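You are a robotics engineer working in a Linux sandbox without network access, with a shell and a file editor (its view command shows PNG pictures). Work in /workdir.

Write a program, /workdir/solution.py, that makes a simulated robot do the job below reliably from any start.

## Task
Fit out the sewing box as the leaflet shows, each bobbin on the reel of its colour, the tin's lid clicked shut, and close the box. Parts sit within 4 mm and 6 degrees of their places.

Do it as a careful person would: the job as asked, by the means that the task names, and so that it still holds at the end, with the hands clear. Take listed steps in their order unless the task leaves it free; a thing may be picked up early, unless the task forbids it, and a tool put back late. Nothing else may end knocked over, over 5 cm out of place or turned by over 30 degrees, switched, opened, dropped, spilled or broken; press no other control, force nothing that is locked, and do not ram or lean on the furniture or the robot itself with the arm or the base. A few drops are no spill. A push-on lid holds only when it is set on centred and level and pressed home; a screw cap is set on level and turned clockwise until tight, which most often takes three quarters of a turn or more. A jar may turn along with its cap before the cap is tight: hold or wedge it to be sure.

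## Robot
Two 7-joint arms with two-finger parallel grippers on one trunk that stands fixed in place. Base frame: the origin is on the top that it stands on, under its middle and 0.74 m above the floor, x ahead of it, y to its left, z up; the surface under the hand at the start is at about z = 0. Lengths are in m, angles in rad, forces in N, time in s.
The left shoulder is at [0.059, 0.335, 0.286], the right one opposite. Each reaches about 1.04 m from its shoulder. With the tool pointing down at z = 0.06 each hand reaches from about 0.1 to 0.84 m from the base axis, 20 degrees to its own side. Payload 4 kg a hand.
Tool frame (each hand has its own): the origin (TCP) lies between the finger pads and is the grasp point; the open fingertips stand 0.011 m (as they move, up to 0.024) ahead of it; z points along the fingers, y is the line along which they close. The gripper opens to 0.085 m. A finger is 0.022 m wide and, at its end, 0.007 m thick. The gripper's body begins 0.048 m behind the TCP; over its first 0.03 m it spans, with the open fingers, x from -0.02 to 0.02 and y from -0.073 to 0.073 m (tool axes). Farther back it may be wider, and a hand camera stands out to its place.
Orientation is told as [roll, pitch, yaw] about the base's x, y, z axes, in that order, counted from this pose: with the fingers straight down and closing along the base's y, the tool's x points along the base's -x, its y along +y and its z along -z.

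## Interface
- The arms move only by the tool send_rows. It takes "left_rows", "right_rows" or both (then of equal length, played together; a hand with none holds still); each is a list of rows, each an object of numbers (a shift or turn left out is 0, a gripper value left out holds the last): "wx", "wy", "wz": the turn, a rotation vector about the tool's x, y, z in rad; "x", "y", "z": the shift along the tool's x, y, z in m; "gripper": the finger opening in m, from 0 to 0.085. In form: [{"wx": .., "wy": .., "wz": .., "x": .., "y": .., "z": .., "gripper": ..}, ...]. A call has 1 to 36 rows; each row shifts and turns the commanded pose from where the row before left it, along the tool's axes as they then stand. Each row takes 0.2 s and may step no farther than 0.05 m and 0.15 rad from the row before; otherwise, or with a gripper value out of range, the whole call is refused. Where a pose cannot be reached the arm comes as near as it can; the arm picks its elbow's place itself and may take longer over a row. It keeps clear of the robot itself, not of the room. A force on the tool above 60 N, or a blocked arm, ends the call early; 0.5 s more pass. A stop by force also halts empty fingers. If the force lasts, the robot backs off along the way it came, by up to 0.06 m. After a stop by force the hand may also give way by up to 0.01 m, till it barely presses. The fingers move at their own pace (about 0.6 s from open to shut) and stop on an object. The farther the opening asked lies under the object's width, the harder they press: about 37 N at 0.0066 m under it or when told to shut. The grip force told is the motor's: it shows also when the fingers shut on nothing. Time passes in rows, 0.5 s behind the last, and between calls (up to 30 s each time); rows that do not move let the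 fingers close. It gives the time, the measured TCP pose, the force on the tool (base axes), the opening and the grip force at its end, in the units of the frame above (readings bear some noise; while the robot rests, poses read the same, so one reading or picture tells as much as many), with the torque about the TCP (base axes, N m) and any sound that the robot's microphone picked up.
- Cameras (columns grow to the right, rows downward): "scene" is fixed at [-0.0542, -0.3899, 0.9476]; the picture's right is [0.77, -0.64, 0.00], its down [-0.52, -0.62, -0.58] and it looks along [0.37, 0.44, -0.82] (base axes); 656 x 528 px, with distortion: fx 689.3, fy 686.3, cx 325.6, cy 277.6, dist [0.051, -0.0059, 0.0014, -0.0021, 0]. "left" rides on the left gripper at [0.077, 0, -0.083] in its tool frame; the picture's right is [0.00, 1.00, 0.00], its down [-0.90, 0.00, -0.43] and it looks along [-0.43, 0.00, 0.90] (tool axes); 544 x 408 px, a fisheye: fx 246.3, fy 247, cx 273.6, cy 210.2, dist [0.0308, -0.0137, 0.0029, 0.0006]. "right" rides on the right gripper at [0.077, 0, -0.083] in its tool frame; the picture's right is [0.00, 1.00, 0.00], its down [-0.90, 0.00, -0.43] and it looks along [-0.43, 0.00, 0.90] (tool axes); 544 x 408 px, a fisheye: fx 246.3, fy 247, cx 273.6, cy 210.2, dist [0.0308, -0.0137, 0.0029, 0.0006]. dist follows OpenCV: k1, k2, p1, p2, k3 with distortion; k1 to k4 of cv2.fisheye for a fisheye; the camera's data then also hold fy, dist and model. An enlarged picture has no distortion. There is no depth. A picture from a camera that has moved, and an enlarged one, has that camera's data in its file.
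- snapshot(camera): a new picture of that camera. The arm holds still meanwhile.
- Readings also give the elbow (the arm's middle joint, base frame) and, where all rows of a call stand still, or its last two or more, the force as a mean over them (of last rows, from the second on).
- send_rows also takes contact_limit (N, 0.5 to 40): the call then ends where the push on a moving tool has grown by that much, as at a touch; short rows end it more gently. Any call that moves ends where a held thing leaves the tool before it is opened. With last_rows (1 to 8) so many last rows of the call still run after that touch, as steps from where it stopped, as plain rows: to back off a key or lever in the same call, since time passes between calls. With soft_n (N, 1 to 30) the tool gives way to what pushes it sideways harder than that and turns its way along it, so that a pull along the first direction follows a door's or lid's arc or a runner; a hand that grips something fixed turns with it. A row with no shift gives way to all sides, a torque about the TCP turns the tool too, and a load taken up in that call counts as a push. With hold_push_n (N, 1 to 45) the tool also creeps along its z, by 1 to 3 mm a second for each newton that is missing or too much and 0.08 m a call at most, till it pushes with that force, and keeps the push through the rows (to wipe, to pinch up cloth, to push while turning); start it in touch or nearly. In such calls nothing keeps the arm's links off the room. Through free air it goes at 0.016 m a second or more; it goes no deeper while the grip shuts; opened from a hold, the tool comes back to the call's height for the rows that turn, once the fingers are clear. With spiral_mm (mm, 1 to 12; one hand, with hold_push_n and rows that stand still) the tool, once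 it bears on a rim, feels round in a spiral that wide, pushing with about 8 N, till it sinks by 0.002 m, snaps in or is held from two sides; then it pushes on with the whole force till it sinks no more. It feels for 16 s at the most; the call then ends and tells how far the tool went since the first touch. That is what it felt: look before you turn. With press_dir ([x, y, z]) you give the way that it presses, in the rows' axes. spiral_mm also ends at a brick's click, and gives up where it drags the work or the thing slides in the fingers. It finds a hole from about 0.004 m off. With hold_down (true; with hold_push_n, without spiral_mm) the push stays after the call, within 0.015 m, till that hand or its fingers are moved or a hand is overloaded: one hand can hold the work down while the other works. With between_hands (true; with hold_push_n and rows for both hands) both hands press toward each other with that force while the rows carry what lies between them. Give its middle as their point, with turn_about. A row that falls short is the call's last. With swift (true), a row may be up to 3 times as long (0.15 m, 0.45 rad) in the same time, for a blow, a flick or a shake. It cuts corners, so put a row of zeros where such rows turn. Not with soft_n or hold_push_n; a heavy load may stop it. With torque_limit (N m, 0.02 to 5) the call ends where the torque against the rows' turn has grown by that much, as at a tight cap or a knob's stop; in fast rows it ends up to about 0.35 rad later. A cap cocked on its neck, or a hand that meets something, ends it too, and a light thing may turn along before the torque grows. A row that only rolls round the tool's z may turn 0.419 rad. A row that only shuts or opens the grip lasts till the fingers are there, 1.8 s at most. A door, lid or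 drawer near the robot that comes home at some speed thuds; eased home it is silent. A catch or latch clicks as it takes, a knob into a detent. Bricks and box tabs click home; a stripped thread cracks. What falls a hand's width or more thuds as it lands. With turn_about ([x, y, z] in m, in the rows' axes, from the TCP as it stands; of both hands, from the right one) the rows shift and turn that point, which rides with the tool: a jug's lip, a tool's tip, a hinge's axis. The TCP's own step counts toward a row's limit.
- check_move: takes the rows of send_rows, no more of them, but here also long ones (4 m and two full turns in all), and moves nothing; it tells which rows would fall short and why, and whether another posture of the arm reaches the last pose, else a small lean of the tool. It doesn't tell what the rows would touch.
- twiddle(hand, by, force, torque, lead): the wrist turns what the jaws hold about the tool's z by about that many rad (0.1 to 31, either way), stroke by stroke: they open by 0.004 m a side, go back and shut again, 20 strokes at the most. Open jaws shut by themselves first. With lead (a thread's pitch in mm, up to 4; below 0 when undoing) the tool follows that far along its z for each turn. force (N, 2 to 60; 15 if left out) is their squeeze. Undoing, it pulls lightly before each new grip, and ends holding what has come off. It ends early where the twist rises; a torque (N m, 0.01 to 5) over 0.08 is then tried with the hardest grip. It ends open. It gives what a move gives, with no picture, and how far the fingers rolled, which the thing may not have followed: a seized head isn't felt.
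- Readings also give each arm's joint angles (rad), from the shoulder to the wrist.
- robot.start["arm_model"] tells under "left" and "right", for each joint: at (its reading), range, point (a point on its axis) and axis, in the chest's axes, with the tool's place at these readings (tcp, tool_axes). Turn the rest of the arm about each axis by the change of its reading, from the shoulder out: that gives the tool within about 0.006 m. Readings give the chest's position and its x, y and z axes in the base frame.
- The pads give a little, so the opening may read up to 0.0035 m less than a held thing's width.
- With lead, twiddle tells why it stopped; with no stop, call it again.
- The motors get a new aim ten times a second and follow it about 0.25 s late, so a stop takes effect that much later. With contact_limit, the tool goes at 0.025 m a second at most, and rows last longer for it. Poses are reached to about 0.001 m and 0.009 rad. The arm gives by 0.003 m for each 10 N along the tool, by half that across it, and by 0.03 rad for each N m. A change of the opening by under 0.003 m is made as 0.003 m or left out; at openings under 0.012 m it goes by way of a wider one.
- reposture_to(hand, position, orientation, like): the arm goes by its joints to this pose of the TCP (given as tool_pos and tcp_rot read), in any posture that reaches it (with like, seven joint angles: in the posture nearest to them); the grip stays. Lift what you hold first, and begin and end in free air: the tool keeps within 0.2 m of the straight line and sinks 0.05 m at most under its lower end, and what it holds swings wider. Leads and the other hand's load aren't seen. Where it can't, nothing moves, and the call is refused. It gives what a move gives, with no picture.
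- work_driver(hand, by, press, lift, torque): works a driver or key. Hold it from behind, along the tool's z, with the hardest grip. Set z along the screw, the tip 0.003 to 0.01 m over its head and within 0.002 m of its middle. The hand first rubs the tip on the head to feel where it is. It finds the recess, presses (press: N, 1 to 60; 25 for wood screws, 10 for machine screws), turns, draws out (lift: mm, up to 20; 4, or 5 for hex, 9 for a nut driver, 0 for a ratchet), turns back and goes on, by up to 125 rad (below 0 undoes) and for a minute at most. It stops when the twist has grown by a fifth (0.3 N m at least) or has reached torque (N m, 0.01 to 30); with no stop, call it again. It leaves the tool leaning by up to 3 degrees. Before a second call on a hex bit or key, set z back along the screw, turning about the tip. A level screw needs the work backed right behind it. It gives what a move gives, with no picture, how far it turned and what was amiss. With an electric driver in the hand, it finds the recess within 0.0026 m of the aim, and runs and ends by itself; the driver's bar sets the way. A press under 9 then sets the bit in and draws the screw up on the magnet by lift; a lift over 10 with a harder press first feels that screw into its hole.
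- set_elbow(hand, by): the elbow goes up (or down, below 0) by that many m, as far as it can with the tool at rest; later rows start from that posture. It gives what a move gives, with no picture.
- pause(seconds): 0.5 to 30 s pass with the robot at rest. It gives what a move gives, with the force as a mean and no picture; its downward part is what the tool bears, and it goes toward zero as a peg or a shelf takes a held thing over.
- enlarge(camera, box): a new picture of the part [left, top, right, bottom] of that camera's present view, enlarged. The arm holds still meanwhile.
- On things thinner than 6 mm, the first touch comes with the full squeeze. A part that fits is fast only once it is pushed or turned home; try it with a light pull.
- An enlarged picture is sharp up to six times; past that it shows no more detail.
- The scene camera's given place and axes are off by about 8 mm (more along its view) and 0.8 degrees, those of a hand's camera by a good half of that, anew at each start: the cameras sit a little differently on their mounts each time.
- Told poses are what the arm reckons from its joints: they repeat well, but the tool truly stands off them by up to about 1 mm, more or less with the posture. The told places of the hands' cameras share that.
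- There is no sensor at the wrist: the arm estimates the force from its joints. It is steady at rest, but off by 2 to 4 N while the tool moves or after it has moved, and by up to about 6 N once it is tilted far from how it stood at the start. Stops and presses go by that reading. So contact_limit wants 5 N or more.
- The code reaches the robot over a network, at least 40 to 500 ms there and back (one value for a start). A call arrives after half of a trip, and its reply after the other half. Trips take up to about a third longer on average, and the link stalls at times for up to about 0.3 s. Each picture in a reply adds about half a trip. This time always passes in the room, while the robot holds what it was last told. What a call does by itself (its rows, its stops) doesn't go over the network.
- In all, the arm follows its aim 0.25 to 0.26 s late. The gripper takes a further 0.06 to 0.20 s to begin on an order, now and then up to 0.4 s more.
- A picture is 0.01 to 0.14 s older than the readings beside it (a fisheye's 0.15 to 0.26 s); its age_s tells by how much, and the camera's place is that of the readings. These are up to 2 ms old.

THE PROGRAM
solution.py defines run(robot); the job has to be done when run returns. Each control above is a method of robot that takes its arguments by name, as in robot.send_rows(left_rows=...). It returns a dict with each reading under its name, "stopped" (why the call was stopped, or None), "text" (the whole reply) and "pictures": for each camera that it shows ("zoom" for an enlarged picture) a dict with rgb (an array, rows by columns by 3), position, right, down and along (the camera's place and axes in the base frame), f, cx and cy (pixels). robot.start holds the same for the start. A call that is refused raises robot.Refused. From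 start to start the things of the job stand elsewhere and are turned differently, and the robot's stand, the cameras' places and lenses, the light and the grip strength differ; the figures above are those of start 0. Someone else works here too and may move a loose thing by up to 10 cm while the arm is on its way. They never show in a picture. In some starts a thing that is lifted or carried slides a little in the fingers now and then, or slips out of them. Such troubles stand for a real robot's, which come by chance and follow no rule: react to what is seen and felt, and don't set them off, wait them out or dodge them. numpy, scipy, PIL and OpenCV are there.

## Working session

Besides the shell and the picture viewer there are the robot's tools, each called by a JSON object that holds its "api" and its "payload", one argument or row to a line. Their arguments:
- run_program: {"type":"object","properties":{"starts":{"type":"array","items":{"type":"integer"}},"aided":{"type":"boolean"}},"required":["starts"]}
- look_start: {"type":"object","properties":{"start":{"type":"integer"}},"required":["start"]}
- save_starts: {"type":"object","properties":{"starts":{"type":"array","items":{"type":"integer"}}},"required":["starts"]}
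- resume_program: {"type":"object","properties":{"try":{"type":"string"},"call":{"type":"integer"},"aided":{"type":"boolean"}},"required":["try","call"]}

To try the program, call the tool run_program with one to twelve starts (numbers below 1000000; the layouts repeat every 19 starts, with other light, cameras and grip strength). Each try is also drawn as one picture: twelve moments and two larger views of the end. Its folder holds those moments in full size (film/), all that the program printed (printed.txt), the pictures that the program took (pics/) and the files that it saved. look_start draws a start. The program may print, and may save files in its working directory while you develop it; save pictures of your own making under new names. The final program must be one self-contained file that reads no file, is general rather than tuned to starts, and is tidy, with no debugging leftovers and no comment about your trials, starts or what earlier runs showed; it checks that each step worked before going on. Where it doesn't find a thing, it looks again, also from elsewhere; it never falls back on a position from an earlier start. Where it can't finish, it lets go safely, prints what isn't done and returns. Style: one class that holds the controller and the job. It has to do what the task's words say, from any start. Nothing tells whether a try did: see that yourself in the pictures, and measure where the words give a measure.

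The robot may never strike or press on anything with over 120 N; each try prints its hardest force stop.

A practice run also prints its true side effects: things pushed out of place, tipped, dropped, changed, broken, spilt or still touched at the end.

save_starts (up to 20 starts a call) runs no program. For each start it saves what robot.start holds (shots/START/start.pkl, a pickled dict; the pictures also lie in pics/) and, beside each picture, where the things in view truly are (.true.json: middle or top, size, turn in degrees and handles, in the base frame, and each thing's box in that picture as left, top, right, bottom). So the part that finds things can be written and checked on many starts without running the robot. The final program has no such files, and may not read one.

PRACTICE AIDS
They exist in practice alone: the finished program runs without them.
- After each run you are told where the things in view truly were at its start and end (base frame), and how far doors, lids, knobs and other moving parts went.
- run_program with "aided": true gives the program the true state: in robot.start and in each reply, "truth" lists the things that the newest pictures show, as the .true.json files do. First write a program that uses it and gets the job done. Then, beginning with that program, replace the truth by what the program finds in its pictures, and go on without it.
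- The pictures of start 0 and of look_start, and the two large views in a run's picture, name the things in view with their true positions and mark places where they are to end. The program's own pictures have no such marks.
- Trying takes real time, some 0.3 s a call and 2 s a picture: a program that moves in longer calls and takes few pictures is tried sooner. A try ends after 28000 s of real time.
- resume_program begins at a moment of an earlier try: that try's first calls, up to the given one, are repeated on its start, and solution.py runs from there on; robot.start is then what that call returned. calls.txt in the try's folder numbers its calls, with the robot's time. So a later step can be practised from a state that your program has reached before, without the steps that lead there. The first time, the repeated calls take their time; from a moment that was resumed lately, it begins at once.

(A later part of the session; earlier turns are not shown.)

```bash
cd /workdir && cat parts/4_find.py parts/5_move.py
```

```text
    # Finding things

    def sample(self, view, layer, points):
        """Values of a picture's layer at points of the room; not a number outside the picture."""
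        camera = inv(self.camera(view)).astype(np.float32)
        pixels, inside = self.project(view, moved(camera, points.reshape(-1, 3).astype(np.float32)))
        column, row = np.where(inside[:, None], pixels + 0.5, 0).astype(int).T
        values = layer[row, column]
        values[~inside] = np.nan
        return values.reshape(*points.shape[:-1], *layer.shape[2:])

    def add_layers(self, views):
        """Gives each view its colours against the table's and the strength and direction of its edges."""
        table = self.grid(0.02, (0.1, 0.5), (-0.3, 0.3))
        for hand in {view.hand for view in views} - set(self.white):
            seen = [self.sample(view, view.image, table) for view in views if view.hand == hand]
            self.white[hand] = np.nanmedian(np.reshape(seen, (-1, 3)), 0)
        for view in views:
            view.tint = np.log((view.image + 0.02) / (self.white[view.hand] + 0.02)) @ np.float32(
                [[1 / 3, 1, 0], [1 / 3, -1, 1], [1 / 3, 0, -1]])
            smooth = cv2.GaussianBlur(view.tint, (0, 0), 0.8) * np.float32([1, 1.5, 1.5])
            down, across = np.gradient(smooth, axis=(0, 1))
            power = (across ** 2 + down ** 2).sum(2) + 0.025 ** 2
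            view.slant = (((across + 1j * down) ** 2).sum(2) / power).astype(np.complex64)

    @staticmethod
    def grid(step, xs=(-0.1, 0.68), ys=(-0.5, 0.8)):
        x, y = np.meshgrid(np.arange(*xs, step), np.arange(*ys, step), indexing="ij")
        return np.stack([x, y, 0 * x], -1)

    @staticmethod
    def likeness(tint, colour):
        """How well these tints agree with a colour, which may show paler or deeper."""
        hue = np.array(colour[1:])
        depth = np.clip(tint[..., 1:] @ hue / (hue @ hue), 0.7, 1.4)
        error = norm(tint[..., 1:] - depth[..., None] * hue, axis=-1) / (0.025 + 0.2 * norm(hue))
        return 1 / (1 + (error ** 2 + ((tint[..., 0] - colour[0]) / 0.5) ** 2) ** 2 / 4)

    @staticmethod
    def agreed(values, share):
        """The value that this share of the views stays under, of those that have one; zero if under two have."""
        count = np.isfinite(values).sum(0)
        rank = np.round(share * np.maximum(count - 1, 0)).astype(int)
        return np.where(count > 1, np.take_along_axis(np.sort(values, 0), rank[None], 0)[0], 0)

    def flat_candidates(self, thing, views, taken):
        """The likeliest poses of a flat thing by its coloured face, away from the things that are taken."""
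        colour, half_x, half_y, z = thing.plan
        step = 1.5 if half_x < 10 else 3.0
        cells = self.grid(step * MM) + [0, 0, z * MM]
        tints = [cv2.GaussianBlur(view.tint, (0, 0), 0.7 if half_x < 10 else 5) for view in views]
        seen = self.agreed(np.array([self.sample(view, self.likeness(tint, colour), cells)
                                     for view, tint in zip(views, tints)]), 0.25)
        for other in taken:
            near = norm(cells[..., :2] - other.pose[:2, 3], axis=2) < 0.17
            seen[near] *= distance(other.shape.solids, moved(inv(other.pose), cells[near]) * [1, 1, 0]) > 6 * MM
        reach = int((np.hypot(half_x, half_y) + 10) / step)
        x, y = np.mgrid[-reach:reach + 1, -reach:reach + 1] * step
        scores, yaws = np.zeros((2, *seen.shape))
        for yaw in np.arange(0, np.pi, 2 * step / half_y):
            out = np.maximum(abs(x * np.cos(yaw) + y * np.sin(yaw)) - half_x,
                             abs(y * np.cos(yaw) - x * np.sin(yaw)) - half_y)
            face, rim = out < 0, (out > 3) & (out < 9)
            score = cv2.filter2D(seen.astype(np.float32), -1, face / face.sum() - rim / rim.sum(),
                                 borderType=cv2.BORDER_CONSTANT)
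            yaws[score > scores] = yaw
            scores = np.maximum(scores, score)
        found = []
        while scores.max() > 0.2 and len(found) < 4:
            cell = np.unravel_index(scores.argmax(), scores.shape)
            found.append(frame(*cells[cell][:2], thing.rest, yaw=yaws[cell]))
            scores[(abs(moved(inv(found[-1]), cells)[..., :2]) < MM * np.array([half_x + 8, half_y / 2])).all(2)] = 0
        return found

    def round_scores(self, thing, views, cells):
        """How well a round thing, standing at each cell, agrees with the pictures."""
        form, (top, top_radius, top_z), (side, side_radius, side_z) = thing.shape, thing.top, thing.side
        eye = np.array([0.15, 0, 0.4])
        edges = outline(form, eye)
        edges = edges[~hidden(form.solids, edges[:, :3], eye)]
        edges = edges[::len(edges) // 50 + 1]
        patches = np.vstack([circle(top_radius, top_z)[::4, :3], [[side_radius * MM, 0, side_z * MM]]])
        points = np.vstack([edges[:, :3], patches])
        found, tops, sides = [], [], []
        for view in views:
            camera = self.camera(view)
            seen = self.project(view, moved(inv(camera), cells + [0, 0, top_z * MM]))[1]
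            sight = camera[:3, 3] - cells[seen]
            facing = np.exp(1j * np.arctan2(sight[:, 1], sight[:, 0]))[:, None]
            flat = facing * (points[:, 0] + 1j * points[:, 1])
            spots = cells[seen, None] + np.stack([flat.real, flat.imag, points[:, 2] + 0 * flat.real], -1)
            flat = facing * (edges[:, 3] + 1j * edges[:, 4])
            ahead = spots[:, :len(edges)] + 1e-4 * np.stack([flat.real, flat.imag, edges[:, 5] + 0 * flat.real], -1)
            along = (self.project(view, moved(inv(camera), ahead))[0]
                     - self.project(view, moved(inv(camera), spots[:, :len(edges)]))[0]) @ [1, -1j]
            support, tint = np.full(len(cells), np.nan), np.full((len(cells), len(patches), 3), np.nan)
            support[seen] = -(self.sample(view, view.slant, spots[:, :len(edges)])
                              * along ** 2 / (abs(along) ** 2 + 1e-12)).real.mean(1)
            tint[seen] = self.sample(view, view.tint, spots[:, len(edges):])
            tint[np.flatnonzero(seen)[norm(sight[:, :2], axis=1) < 0.4 * sight[:, 2]], -1] = np.nan
            found.append(support)
            tops.append(self.likeness(tint[:, :-1], top).mean(1))
            sides.append(self.likeness(tint[:, -1], side))
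        colours = self.agreed(np.array(tops), 0.5) * (0.2 + 0.8 * self.agreed(np.array(sides), 0.7))
        return self.agreed(np.array(found), 0.5) * np.sqrt(colours)

    def add_backdrop(self, views, but=None):
        """Notes in each view how far off the known things are and how well they explain its colours."""
        known = [(TRUNK, np.eye(4), {}), *((thing.shape, thing.pose, thing.coats) for thing in self.known(but))]
        for view in views:
            camera, size, tint = self.camera(view), view.image.shape[1::-1], view.tint[2::4, 2::4]
            pixels = np.dstack(np.meshgrid(np.arange(2, size[0], 4), np.arange(2, size[1], 4)))
            rays = np.dstack([(pixels - view.centre) / view.f, np.ones(tint.shape[:2])]) @ camera[:3, :3].T
            depth, explained = np.full(tint.shape[:2], 9.0), np.zeros(tint.shape[:2])
            for form, pose, coats in [*known, (shape(gripper(view.opening)[:8] / MM), view.tool, {})]:
                eye, ways = moved(inv(pose), camera[:3, 3]), rays @ pose[:3, :3]
                near = norm(np.cross(ways, form.middle - eye), axis=2) < form.radius * norm(ways, axis=2)
                reach = np.full(depth.shape, np.inf)
                reach[near] = meeting(form.solids, eye, ways[near])
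                front = reach < depth
                depth[front] = reach[front]
                explained[front] = np.max([0 * depth[front], *(self.likeness(tint[front], colour)
                                                               for colour in coats.values())], 0)
            view.depth, view.explained = (cv2.resize(np.float32(layer), size, interpolation=cv2.INTER_NEAREST)
                                          for layer in (depth, explained))

    def clues(self, thing, views, spot, blur):
        """For each view the colours that speak for a thing, and its edges, smeared by this length at the spot."""
        found = []
        for view in views:
            colours = np.dstack([self.likeness(view.tint, colour) for colour in thing.coats.values()])
            width = blur * view.f / max(norm(self.camera(view)[:3, 3] - spot), 0.1)
            found.append(Record(view=view, colours=colours * (1 - 0.8 * view.explained[..., None]), width=width,
                                slant=ndimage.gaussian_filter(view.slant, width) * np.hypot(1, 0.35 * width)))
        return found

    def scores(self, thing, clues, poses):
        """How well a thing in each of these poses agrees with the pictures, by its edges and by its colours."""
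        form, looks = thing.shape, aspects(thing.shape)
        count = looks.along.shape[1]
        coat = np.searchsorted(list(thing.coats), looks.points[:, count:, 2] / MM + 0.1).clip(1) - 1
        sums, weights = np.zeros((2, len(poses))), np.full(len(poses), 0.7)
        for clue in clues:
            view, local = clue.view, np.float32(inv(self.camera(clue.view)) @ poses)
            middles = local[:, :3, :3] @ np.float32(form.middle) + local[:, :3, 3]
            seen = self.project(view, middles)[1]
            local, turns = local[seen], local[seen, :3, :3].transpose(0, 2, 1)
            sight = (-np.einsum("nij,nj->ni", turns, middles[seen]) @ looks.sights.T).argmax(1)
            points, along = looks.points[sight] @ turns + local[:, None, :3, 3], looks.along[sight] @ turns
            pixels, inside = self.project(view, points)
            column, row = (np.where(inside, pixels[..., axis] + 0.5, 0).astype(int) for axis in (0, 1))
            free = inside & (points[..., 2] < view.depth[row, column] + 0.004)
            way = along[..., :2] * points[:, :count, 2:] - points[:, :count, :2] * along[..., 2:]
            way = way[..., 0] - 1j * way[..., 1]
            edge = -(clue.slant[row[:, :count], column[:, :count]] * way ** 2).real / (abs(way) ** 2 + 1e-12)
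            colour = clue.colours[row[:, count:], column[:, count:], coat[sight]]
            share = free.mean(1)
            means = np.array([(edge * free[:, :count]).mean(1), (colour * free[:, count:]).mean(1)])
            sums[:, seen] += np.sqrt(means.clip(0) * share) * share
            weights[seen] += share
        return (sums / weights) ** 2

    def search(self, thing, views, cells, tumbled=True):
        """The likeliest poses of a thing with its middle near one of the cells, each with its score.

        Random guesses (x, y, lift, pitch, slope, yaw) are bred over some rounds, apart for each spot.
        """
        form, random = thing.shape, np.random.default_rng(0)
        sharp, soft = (self.clues(thing, views, cells.mean(0), blur) for blur in (0.5 * MM, 2 * MM))
        promise = [self.sample(clue.view, ndimage.gaussian_filter(clue.colours.max(2), clue.width) * np.minimum(
            ndimage.gaussian_filter(abs(clue.view.slant) ** 2, 3.5 * clue.width), 0.15), cells) for clue in soft]
        promise = self.agreed(np.array(promise), 0.3) ** 2 + 1e-12
        spots = cells[random.choice(len(cells), 15000, p=promise / promise.sum())]
        pitch = np.pi / 2 * random.choice([0, 0, 1, -1, 1, -1, 2], len(spots)) * tumbled
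        pitch += random.uniform(-0.8, 0.8, len(spots)) * (random.random(len(spots)) < 0.2 * tumbled)
        lift = (spots[:, 2] - form.middle[2]) * (random.random(len(spots)) < 0.4 * tumbled)
        guesses = np.c_[spots[:, :2], lift, pitch, 0 * pitch, random.uniform(0, 2 * np.pi, len(spots))]
        corners = form.hull[::len(form.hull) // 60 + 1] - form.middle
        for step in np.geomspace(0.006, 0.0006, 18):
            guesses[:, 2] = guesses[:, 2].clip(0)
            poses = np.tile(np.eye(4), (len(guesses), 1, 1))
            poses[:, :3, :3] = Rotation.from_euler("yxz", guesses[:, 3:]).as_matrix()
            poses[:, :3, 3] = np.c_[guesses[:, :2], guesses[:, 2] - (poses[:, 2, :3] @ corners.T).min(1)]
            poses = poses @ frame(*-form.middle)
            edges, colours = self.scores(thing, soft if step > 0.0015 else sharp, poses)
            score = (edges + 20 * step * colours) * np.sqrt(colours) * (1 - 0.1 * (guesses[:, 2] > 2 * MM))
            score[poses[:, 2, 2] < 0.9] *= 0.6 + 0.3 * min(1, 2 * form.middle[2] / max(thing.width, MM))
            marks = np.c_[guesses[:, :2] / form.radius, poses[:, :3, 2] / 1.5, poses[:, :3, 1] / 1.5 * bool(thing.plan)]
            order, groups = np.argsort(-score), []
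            while len(order) and len(groups) < (30 if step > 0.003 else 10):
                near = norm(marks[order] - marks[order[0]], axis=1) < 0.7
                groups.append(order[near][:12])
                order = order[~near]
            kept = guesses[np.concatenate(groups)]
            spread = np.r_[step, step, step * tumbled, step / form.radius * np.array(
                [tumbled * 1.5, tumbled * bool(thing.plan), 1.5])]
            young = kept[random.integers(len(kept), size=1500)]
            guesses = np.vstack([kept, young + spread * random.normal(size=young.shape) * (random.random(young.shape) < 0.5)])
        return [(score[group[0]], poses[group[0]]) for group in groups]

    def find_flat(self, thing, views, taken):
        fits = [(0.5, None)]
        for start in self.flat_candidates(thing, views, taken):
            showing = [view for view in views if len(self.visible_edges(view, thing.shape, start)) > 60]
            for turn in () if len(showing) < 2 else (0,) if thing.symmetric else (0, np.pi):
                thing.pose = start @ frame(yaw=turn)
                fits.append((self.fit(thing, showing, (0.003, 0.003, 0, 0, 0, 0.03), 0.006), thing.pose))
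            if max(support for support, _ in fits) > 0.62:
                break
        thing.pose = max(fits, key=lambda fit: fit[0])[1]
        self.dbg('flat', thing.name, np.round([f[0] for f in fits[1:]], 2), thing.pose is not None and (np.round(thing.pose[:2, 3], 4), round(np.degrees(heading(thing.pose)) - 90, 1)))  #dbg

    def find_round(self, things, views):
        """Gives each round thing the place where it shows best, the plainest first; returns the doubtful ones."""
        cells = self.grid(2.5 * MM, (-0.04, 0.68)).reshape(-1, 3)
        busy = [self.sample(view, cv2.GaussianBlur(abs(view.slant) ** 2, (0, 0), 6), cells + [0, 0, 0.01])
                for view in views]
        cells = cells[self.agreed(np.array(busy), 0.25) > 0.06]
        cells = cells[cKDTree(np.vstack([self.sheets, TRUNK.surface[TRUNK.surface[:, 2] < 0.05]])[:, :2])
                      .query(cells[:, :2], distance_upper_bound=0.02)[0] > 0.012]
        for other in self.known():
            cells = cells[distance(other.shape.solids, moved(inv(other.pose), cells + [0, 0, 0.004])) > 8 * MM]
        scores = np.zeros((len(things), len(cells)))
        for index, thing in enumerate(things):
            colour, radius, z = thing.top
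            tints = np.array([self.sample(view, view.tint, cells + [radius * MM, 0, z * MM]) for view in views])
            likely = self.agreed(self.likeness(tints, colour), 0.6) > 0.3
            scores[index, likely] = self.round_scores(thing, views, cells[likely])
        doubtful = list(things)
        while scores.size and scores.max() > 0.12:
            index, cell = np.unravel_index(scores.argmax(), scores.shape)
            thing, score = things[index], scores[index, cell]
            thing.pose = frame(*cells[cell])
            self.fit(thing, views, (0.002, 0.002), 0.002)
            scores[:, norm(cells - cells[cell], axis=1) < thing.width / 2 + 0.012] = 0
            self.dbg('round', thing.name, round(score, 2), round(scores[index].max(), 2), np.round(thing.pose[:2, 3], 4))  #dbg
            if score > max(0.3, 2 * scores[index].max() - 0.1):
                doubtful = [other for other in doubtful if other is not thing]
            scores[index] = 0
        return doubtful

    def textured_points(self, views):
        """Points of the room that two pictures agree on."""
        finder, features, points = cv2.SIFT_create(contrastThreshold=0.03), [], [np.zeros((0, 3))]
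        for view in views:
            grey = view.image.mean(2)
            spots, codes = finder.detectAndCompute(np.clip(grey * 140 / np.median(grey), 0, 255).astype(np.uint8), None)
            if len(spots) > 2:
                camera = self.camera(view)
                rays = np.c_[(cv2.KeyPoint_convert(spots) - view.centre) / view.f, np.ones(len(spots))]
                rays = rays @ camera[:3, :3].T / norm(rays, axis=1, keepdims=True)
                features.append((camera[:3, 3], rays, codes / norm(codes, axis=1, keepdims=True)))
        for (eye, rays, codes), (other_eye, other_rays, other_codes) in combinations(features, 2):
            base, unlike = other_eye - eye, 1 - codes @ other_codes.T
            if 0.02 < norm(base) < 0.45:
                best = np.partition(unlike, 1, axis=1)
                sure = best[:, 0] < 0.6 * best[:, 1]
                first, second = rays[sure], other_rays[unlike.argmin(1)[sure]]
                across = np.cross(first, second)
                sine = norm(across, axis=1) + 1e-9
                depth = (np.cross(base, second) * across).sum(1) / sine ** 2
                meet = (abs(across @ base) < 1.5 * MM * sine) & (depth > 0.1) & (sine > 0.14)
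                points.append(eye + first[meet] * depth[meet, None])
        return np.vstack(points)

    def find_sheets(self, views):
        """Points that cover the leaning leaflets and the stands behind them."""
        points, found = self.textured_points(views), [np.zeros((0, 3))]
        points = points[(points[:, 2] > 0.02) & (points[:, 2] < 0.32)]
        for thing in self.known():
            points = points[distance(thing.shape.solids, moved(inv(thing.pose), points)) > 0.03]
        for _ in range(3):
            best = (0, 0, 0, 0)
            for yaw, lean in product(np.arange(-1, 1, 0.02), np.arange(0.2, 0.8, 0.02)):
                depths = moved(inv(frame(pitch=lean, yaw=yaw)), points[points[:, 2] > 0.072])[:, 0]
                counts, bins = np.histogram(depths, 250, (-0.25, 1))
                best = max(best, (counts.max(), bins[counts.argmax()] + 0.0025, lean, yaw))
            count, depth, lean, yaw = best
            if count < 25:
                break
            plane = frame(pitch=lean, yaw=yaw) @ frame(depth)
            local = moved(inv(plane), points)
            along = local[(abs(local[:, 0]) < 0.005) & (points[:, 2] > 0.04), 1]
            middle = np.percentile(along[abs(along - np.median(along)) < 0.28], (2, 98)).mean()
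            sheet, fits = Record(shape=SHEET), []
            for shift in np.arange(-0.03, 0.031, 0.01):
                sheet.pose = plane @ frame(0, middle + shift, -plane[2, 3] / plane[2, 2])
                fits.append((self.fit(sheet, views, (0.002, 0.004, 0, 0, 0.01), 0.006, sheet.pose), sheet.pose))
            face = moved(max(fits, key=lambda fit: fit[0])[1],
                         self.grid(0.01, (0, 0.315), (-0.215, 0.22))[..., [2, 1, 0]] - [0.002, 0, 0])
            found += [face.reshape(-1, 3), face.reshape(-1, 3) * [1, 1, 0],
                      *(face[:, side] * [1, 1, share] for side in (0, -1) for share in np.arange(0.1, 1, 0.1))]
            points = points[(abs(local[:, 0]) > 0.03) | (abs(local[:, 1] - middle) > 0.3)]
            self.dbg('sheet', count, round(lean, 2), round(yaw, 2), np.round(face[0, [0, -1]], 3).tolist(), np.round([f[0] for f in fits], 2))  #dbg
        return np.vstack(found)

    def find_clutter(self, views):
        """Notes points of low things that are no part of the job: there no picture shows the bare table."""
        bare = [(self.likeness(view.tint, TABLE) > 0.05).astype(np.float32) for view in views]
        cells, found = self.grid(4 * MM, (-0.04, 0.68)).reshape(-1, 3), []
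        for z in np.arange(0.006, 0.05, 0.008):
            seen = np.array([self.sample(view, 1 - layer, cells + [0, 0, z]) for view, layer in zip(views, bare)])
            cells = cells[(self.agreed(seen, 0.15) > 0.5) & (np.isfinite(seen).sum(0) > 3)]
            found.append(cells + [0, 0, z])
        self.clutter = np.vstack(found)
        for thing in self.known():
            self.unclutter(thing)

    def unclutter(self, thing):
        cover = cKDTree(moved(thing.pose, thing.shape.surface)[:, :2])
        self.clutter = self.clutter[cover.query(self.clutter[:, :2])[0] > 0.018]

    def study(self, views):
        """Finds the parts and whatever else stands around; returns the parts that want a closer look."""
        for thing in self.parts:
            thing.pose = None
        for thing in self.parts:
            if thing.plan:
                self.find_flat(thing, views, self.known())
        self.racks = np.vstack([self.racks[:0], *(moved(thing.pose, thing.shape.surface) * [1, 1, 0] + [0, 0, 0.02]
                                                  for thing in self.known() if thing.rest)])
        self.sheets = self.find_sheets(views)
        doubtful = self.find_round([thing for thing in self.parts if thing.top], views)
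        self.find_clutter(views)
        return doubtful + [thing for thing in self.parts if thing.plan and thing.pose is None]

    def find_box(self, views):
        self.find_flat(self.box, views, [])
        if self.box.pose is None:
            raise RuntimeError("the box is not to be seen")

    def add_gauge(self, views):
        """Adds pictures of the box, all taken while it stood in one place, to the cameras' calibration."""
        views = [view for view in views if len(self.visible_edges(view, BOX, self.box.pose)) > 150]
        self.gauge += [Record(**vars(view), box=self.box.pose, set=len(self.gauge)) for view in views]
        for hand in {view.hand for view in views}:
            self.calibrate(hand)



    # Moving

    def tool(self, hand):
        return tool_at([*self.state[f"{hand}_tool_pos"], *self.state[f"{hand}_tcp_rot"]])

    def opening(self, hand):
        return self.state[f"{hand}_gripper_width"]

    def pose(self, hand):
        tool = self.tool(hand)
        return pose_of(tool, middle_yaw(hand, tool) - SIDE[hand] * self.state[f"{hand}_joint angles"][6])

    def rows(self, hand, way, length, angle):
        tools = [tool_at(pose) for pose in steps([self.aimed[hand], *way], length, angle)]
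        changes = [inv(a) @ b for a, b in zip(tools, tools[1:])]
        return [dict(zip(ROW, map(float, [*change[:3, 3], *Rotation.from_matrix(change[:3, :3]).as_rotvec()])))
                for change in changes]

    def send(self, hand, rows, goal=None, **options):
        """Plays rows that lead to the goal; returns why the robot stopped, if it did.

        The arm meets its aim only roughly, so a small difference between the two counts but in part.
        """
        self.state = self.robot.send_rows(**{f"{hand}_rows": rows}, **options)
        self.dbg('send', hand, len(rows), options)  #dbg
        self.aimed[hand] = self.pose(hand)
        self.clicked |= "snap" in self.state["text"] or "click" in self.state["text"]
        if goal is not None:
            miss = goal - self.aimed[hand]
            miss[2] *= not self.state["stopped"]
            self.aimed[hand] += 0.7 * np.clip(miss, -ROUGH, ROUGH)
        if self.held:
            self.held.thing.pose = self.tool(self.held.hand) @ self.held.grip
            if self.opening(self.held.hand) < self.held.opening / 2:
                thing, self.held = self.held.thing, None
                raise self.lose(thing, "has slipped out of the fingers")
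        return self.state["stopped"]

    def move(self, hand, way, length=0.04, opening=None):
        """Follows a way through free air and comes to rest."""
        poses = steps([self.aimed[hand], *way], length, 0.13)[1:]
        for first in range(0, len(poses), 35):
            piece = poses[first:first + 35]
            rows = self.rows(hand, piece, 1, 1) + [STILL]
            if opening is not None:
                rows[0]["gripper"] = float(opening)
            if self.send(hand, rows, piece[-1]):
                raise RuntimeError(f"the {hand} arm was stopped: {self.state['stopped']}")
            if norm(self.pose(hand)[:3] - piece[-1][:3]) > 0.012:
                raise RuntimeError(f"the {hand} arm fell short of its goal")

    def draw_back(self, hand):
        """Draws a hand back along its fingers, as far as the arm goes."""
        self.send(hand, self.rows(hand, [backed(self.aimed[hand], HOVER)], 0.015, 1) + [STILL])

    def feel(self, hand, goal, length, force=7):
        """Goes to a pose in steps of this length; returns whether it touched something on the way."""
        rows = self.rows(hand, [goal], max(length, norm((goal - self.aimed[hand])[:3]) / 34), 0.05)
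        return bool(self.send(hand, rows + [STILL], goal, contact_limit=force))

    def push_down(self, hand, force, **options):
        self.send(hand, [STILL] * 3, self.aimed[hand] - UP, hold_push_n=force,
                  press_dir=(-self.tool(hand)[2, :3]).tolist(), **options)

    def set_fingers(self, hand, opening):
        self.send(hand, [{"gripper": float(np.clip(opening, 0, 0.085))}, STILL], self.aimed[hand])

    def reaches(self, hand, way):
        """Asks the robot whether the arm can follow this way."""
        text = self.robot.check_move(**{f"{hand}_rows": self.rows(hand, way, 0.3, 1.0)[:36]})["text"]
        self.dbg('check', hand, text)  #dbg
        return "every row is in reach" in text

    def travel(self, hand, goal, opening=None):
        """Takes a hand to a pose on a clear way, after parking the other one."""
        self.park(OTHER[hand])
        self.move(hand, self.way_to(hand, np.array(goal, float)), opening=opening)

    def parked(self, hand):
        return norm(self.pose(hand)[:3] - PARK[hand][:3]) < 0.02

    def park(self, hand):
        if not self.parked(hand):
            self.move(hand, self.way_to(hand, np.array(PARK[hand])))

    def way_to(self, hand, goal):
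        load = self.held if self.held and self.held.hand == hand else None
        way = self.route(hand, self.pose(hand), goal, self.obstacles(load and load.thing), load)
        if way is None:
            raise RuntimeError(f"the {hand} hand has no clear way")
        return way

    def unwind(self, hand):
        """Restores the plain posture of an arm that has drifted far from it."""
        angles = self.state[f"{hand}_joint angles"]
        if max(abs(angles[2]), abs(angles[4]) - 0.4) > 1.2:
            self.travel(hand, READY[hand])
            self.stand_ready(hand)

    def stand_ready(self, hand):
        """Lifts an empty hand and gives its arm the plain posture, with the elbow up and the wrist unwound."""
        pose = self.aimed[hand] = self.pose(hand)
        self.send(hand, self.rows(hand, [pose + max(0, HIGH - pose[2]) * UP], 0.04, 1) + [STILL])
        goal = np.array(READY[hand])
        bearing = arm(hand, tool_at(goal))[0]
        like = [-SIDE[hand] * bearing, 0.4, 0, 1.5, 0, 1.3, np.pi - SIDE[hand] * (goal[5] - bearing)]
        self.state = self.robot.reposture_to(hand=hand, position=goal[:3].tolist(), orientation=goal[3:].tolist(),
                                             like=[float(angle) for angle in like])
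        self.aimed[hand] = self.pose(hand)
        self.dbg('send', hand, 'reposture', {})  #dbg
```

```bash
cd /workdir && cat parts/6_plan.py
```

```text
    # Planning

    def obstacles(self, but=None):
        """Points that cover all that a hand must keep clear of."""
        fence = self.grid(0.025, (0, 0.6), (-0.8, 0.8)).reshape(-1, 3)
        return np.vstack([TRUNK.surface, self.sheets, self.racks, self.clutter,
                          fence[:, [2, 1, 0]] + [0.70, 0, 0], fence[:, [1, 2, 0]] + [0, self.wall, 0],
                          *(moved(thing.pose, thing.shape.surface) for thing in self.known(but))])

    @staticmethod
    def clearance(solids, place, points, enough=0.025):
        """How far the solids keep from the points."""
        points = moved(inv(place), points)
        low, high = (solids[:, :3] - solids[:, 3:6]).min(0), (solids[:, :3] + solids[:, 3:6]).max(0)
        points = points[((points > low - enough) & (points < high + enough)).all(1)]
        return distance(solids, points).min(initial=enough)

    def room(self, pose, points, load=None, opening=0.085):
        """How far a hand keeps from the table, and it and its load from the points."""
        tool, solids = tool_at(pose), gripper(load.thing.width if load else opening)
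        room = min(self.clearance(solids, tool, points), lowest(solids, tool) + MM)
        return min(room, self.clearance(load.thing.shape.solids, tool @ load.grip, points)) if load else room

    def route(self, hand, start, goal, points, load=None):
        """The shortest of some simple ways between two poses that is within reach and keeps clear."""
        ways = [[goal]]
        for height in (0.16, 0.24, HIGH):
            up, over = (pose + max(0, height - pose[2]) * UP for pose in (start, goal))
            twist = np.mean([pose[5] - middle_yaw(hand, tool_at(pose)) for pose in (start, goal)])
            ways += [[up, over, goal], [up, goal], [over, goal]]
            for x, y in ((0.33, 0.0), (0.38, 0.25), (0.33, 0.48), (0.28, -0.15)):
                via = np.r_[x, SIDE[hand] * y, (up + over)[2:] / 2]
                via[5] = middle_yaw(hand, tool_at(via)) + twist
                ways += [[up, via, over, goal], [via, over, goal], [up, via, goal]]
        ways.sort(key=lambda way: norm(np.diff([start, *way], axis=0)[:, :3], axis=1).sum())
        ends = [(pose[:3], self.room(pose, points, load) - MM) for pose in (start, goal)]
        limit = max(1, strain(hand, start), strain(hand, goal)) + 0.01
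        for margin in (0.024, 0.008):
            for way in ways:
                poses = steps([start, *way], 0.02, 0.15)
                if all(strain(hand, pose) < limit for pose in poses) and all(
                        self.room(pose, points, load) > min(margin, *(room + 0.05 * norm(pose[:3] - end)
                                                                      for end, room in ends)) for pose in poses):
                    return way
        return None

    @staticmethod
    def holds(thing, tilt, makeshift):
        """Tool frames that hold a thing, in its own frame; a tilted pad meets it with its lower corner.

        Makeshift holds, good enough to set it aside, may also be higher up or off the pads' middle.
        """
        tips, offsets = thing.tips, [7 * MM * np.sign(tilt)]
        if makeshift and thing.shape is not LID:
            top = thing.shape.hull[:, 2].max()
            tips, offsets = [*tips, 0.45 * top, 0.6 * top], [0, -3 * MM, 3 * MM, -7 * MM, 7 * MM]
        return [frame(shift, 0, tip + 4 * MM * abs(np.sin(tilt)), pitch=tilt) @ DOWN
                @ frame(offset, 0, -fingertip(thing.width)) for tip, offset, shift in product(tips, offsets, thing.shifts)]

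    def stances(self, thing, place, hold, points, spare):
        """For each hand the turns about the thing's axis at which it can take this hold there, best first."""
        found, solids = {hand: [] for hand in SIDE}, gripper(thing.width + spare)
        points = points[norm(points[:, :2] - place[:2, 3], axis=1) < 0.15 + points[:, 2] + 0.3 * norm(hold[:2, 2])]
        turns = np.pi * (np.array([0.5, -0.5]) if thing.plan else np.arange(24) / 12)
        for turn in turns - np.pi / 2 * (thing.shape is RAIL and lean(thing.pose) > 1):
            tool = place @ frame(yaw=turn) @ hold
            bottom = lowest(solids, tool)
            if bottom < 0.8 * MM or lowest(solids[-4:], tool) < 5 * MM or abs(tool[2, 1]) > 0.1 + 0.6 * bool(thing.plan):
                continue
            near = points[points[:, 2] > bottom - 3 * MM]
            room = min(self.clearance(solids[:-2], tool, near, 0.012), self.clearance(solids[-2:], tool, near) - 0.004)
            for hand in SIDE if room > MM else ():
                pose = pose_of(tool, middle_yaw(hand, tool))
                effort = max(strain(hand, pose), strain(hand, backed(pose, HOVER)))
                if effort < 1:
                    again = sum(norm(pose - other) < 0.4 for other in thing.tried)
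                    found[hand].append(Record(turn=turn, pose=pose, cost=effort ** 2 + 4 * MM / room + again))
        return {hand: sorted(options, key=lambda option: option.cost) for hand, options in found.items()}

    def options(self, thing, targets, tilt, makeshift):
        """Ways to take a thing to one of the targets with the tool tilted against it by this much, with their costs."""
        points, found = self.obstacles(thing), []
        for rank, hold in enumerate(self.holds(thing, tilt, makeshift)):
            picks = self.stances(thing, thing.pose, hold, points, SPARE)
            for index, target in enumerate(targets) if any(picks.values()) else ():
                puts = self.stances(thing, target, hold, points, RELEASE)
                for hand in SIDE:
                    for pick, put in product(picks[hand][:6], puts[hand][:6]):
                        cost = (pick.cost + put.cost + (0.03 if makeshift else 0.15) * rank + 0.05 * index
                                + 0.1 * self.parked(hand) + 1.5 * (abs(pick.pose[3:5]) + abs(put.pose[3:5])).sum()
                                + 0.04 * (abs(pick.pose[5] - put.pose[5]) + abs(pick.pose[5] - self.pose(hand)[5])))
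                        if thing.symmetric or pick.turn == put.turn:
                            found.append(Record(hand=hand, hold=frame(yaw=put.turn) @ hold, spin=pick.turn - put.turn,
                                                pick=pick.pose, put=put.pose, target=target, cost=cost))
        return found

    @staticmethod
    def way_out(pose):
        """How a thing is lifted: straight up at first, then back along the fingers."""
        return [pose + 0.025 * UP, backed(pose + 0.025 * UP, HOVER - 0.015)]

    @staticmethod
    def above(pose, target):
        """The pose that holds a thing over its target, clear of all that the box holds."""
        return pose + max(0.03, 0.105 - target[2, 3]) * UP

    def workable(self, thing, plan):
        """Whether the whole way of a plan is clear and within the arm's reach."""
        hand, load = plan.hand, Record(thing=thing, grip=inv(plan.hold))
        points, hover, out = self.obstacles(thing), backed(plan.pick, HOVER), self.way_out(plan.pick)
        over, leave = self.above(plan.put, plan.target), backed(plan.put, HOVER)
        sweeps = (([hover, plan.pick], None, SPARE), (out, load, 0), ([over, plan.put], None, 0),
                  ([plan.put, leave], None, RELEASE))
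        if any(self.room(pose, points, carried, thing.width + spare) < MM
               for way, carried, spare in sweeps for pose in steps(way, 0.015, 1)):
            self.dbg('sweep', [round(min(self.room(pose, points, carried, thing.width + spare) for pose in steps(way, 0.015, 1)), 4) for way, carried, spare in sweeps])  #dbg
            return False
        there = self.route(hand, self.pose(hand), hover, self.obstacles())
        across = there and self.route(hand, out[-1], over, points, load)
        self.dbg('routes', there and len(there), across and len(across))  #dbg
        if not across:
            return False
        self.park(OTHER[hand])
        return self.reaches(hand, [*there, plan.pick, *out, *across, plan.put, leave])

    def plan(self, thing, targets, makeshift=False):
        """The best way to take a thing to one of the targets, with as little tilt as will do, or None."""
        found, slopes = [], (lean(thing.pose), lean(targets[0]))
        tilts = [tilt for tilt in np.arange(0, np.pi, 0.25 - 0.1 * makeshift)
                 if all(abs(tilt - slope) < 0.8 + 0.4 * makeshift for slope in slopes)]
        for index, tilt in enumerate(sorted(tilts, key=lambda tilt: abs(tilt - np.mean(slopes)))):
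            found += [plan for signed in {tilt, -tilt} for plan in self.options(thing, targets, signed, makeshift)]
            found.sort(key=lambda plan: plan.cost)
            failed = []
            for plan in found:
                if plan.cost > 3 + index + 1.5 * np.ptp(slopes) and index < len(tilts) - 1:
                    break
                if not any(other.hand == plan.hand and norm(other.pick - plan.pick) + norm(other.put - plan.put) < 0.2
                           for other in failed):
                    self.dbg('plan', thing.name, plan.hand, np.round(plan.pick, 3), np.round(plan.put, 3), round(plan.cost, 2))  #dbg
                    if self.workable(thing, plan):
                        return plan
                    failed.append(plan)
                    plan.cost = np.inf
                if len(failed) > 7:
                    break
            found = [plan for plan in found if plan.cost < np.inf]
        return None

    def free_spots(self, thing, slope):
        """Poses on the table, leaning by slope, in which a thing can be left for a while; the roomiest first."""
        form, tree = thing.shape, cKDTree(self.obstacles(thing)[:, :2])
        cells = self.grid(0.02, (0.2, 0.5), (-0.25, 0.5)).reshape(-1, 3)
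        drop, found = 2 * MM * (lean(thing.pose) > UPRIGHT), []
        cells = cells if drop else cells[norm(cells[:, :2] - thing.pose[:2, 3], axis=1) > 0.06]
        for yaw in np.arange(8) * np.pi / 4 if thing.plan or slope else (0,):
            pose = frame(z=drop) @ grounded(form, frame(pitch=slope, yaw=yaw) @ frame(*-form.middle))
            cover = moved(pose, form.surface[::len(form.surface) // 150 + 1])
            room = tree.query((cells[:, None] + cover)[..., :2], distance_upper_bound=0.07)[0].min(1).clip(0, 0.07)
            found += [(0.1 * norm(cell - [0.33, 0, 0]) - free, frame(*cell) @ pose)
                      for cell, free in zip(cells, room) if free > 0.008]
        spots = []
        for _, spot in sorted(found, key=lambda option: option[0]):
            if all(norm(spot[:2, 3] - other[:2, 3]) / 0.08 + norm(spot[:3, 1] - other[:3, 1]) > 1 for other in spots):
                spots.append(spot)
        return spots[:6]
```

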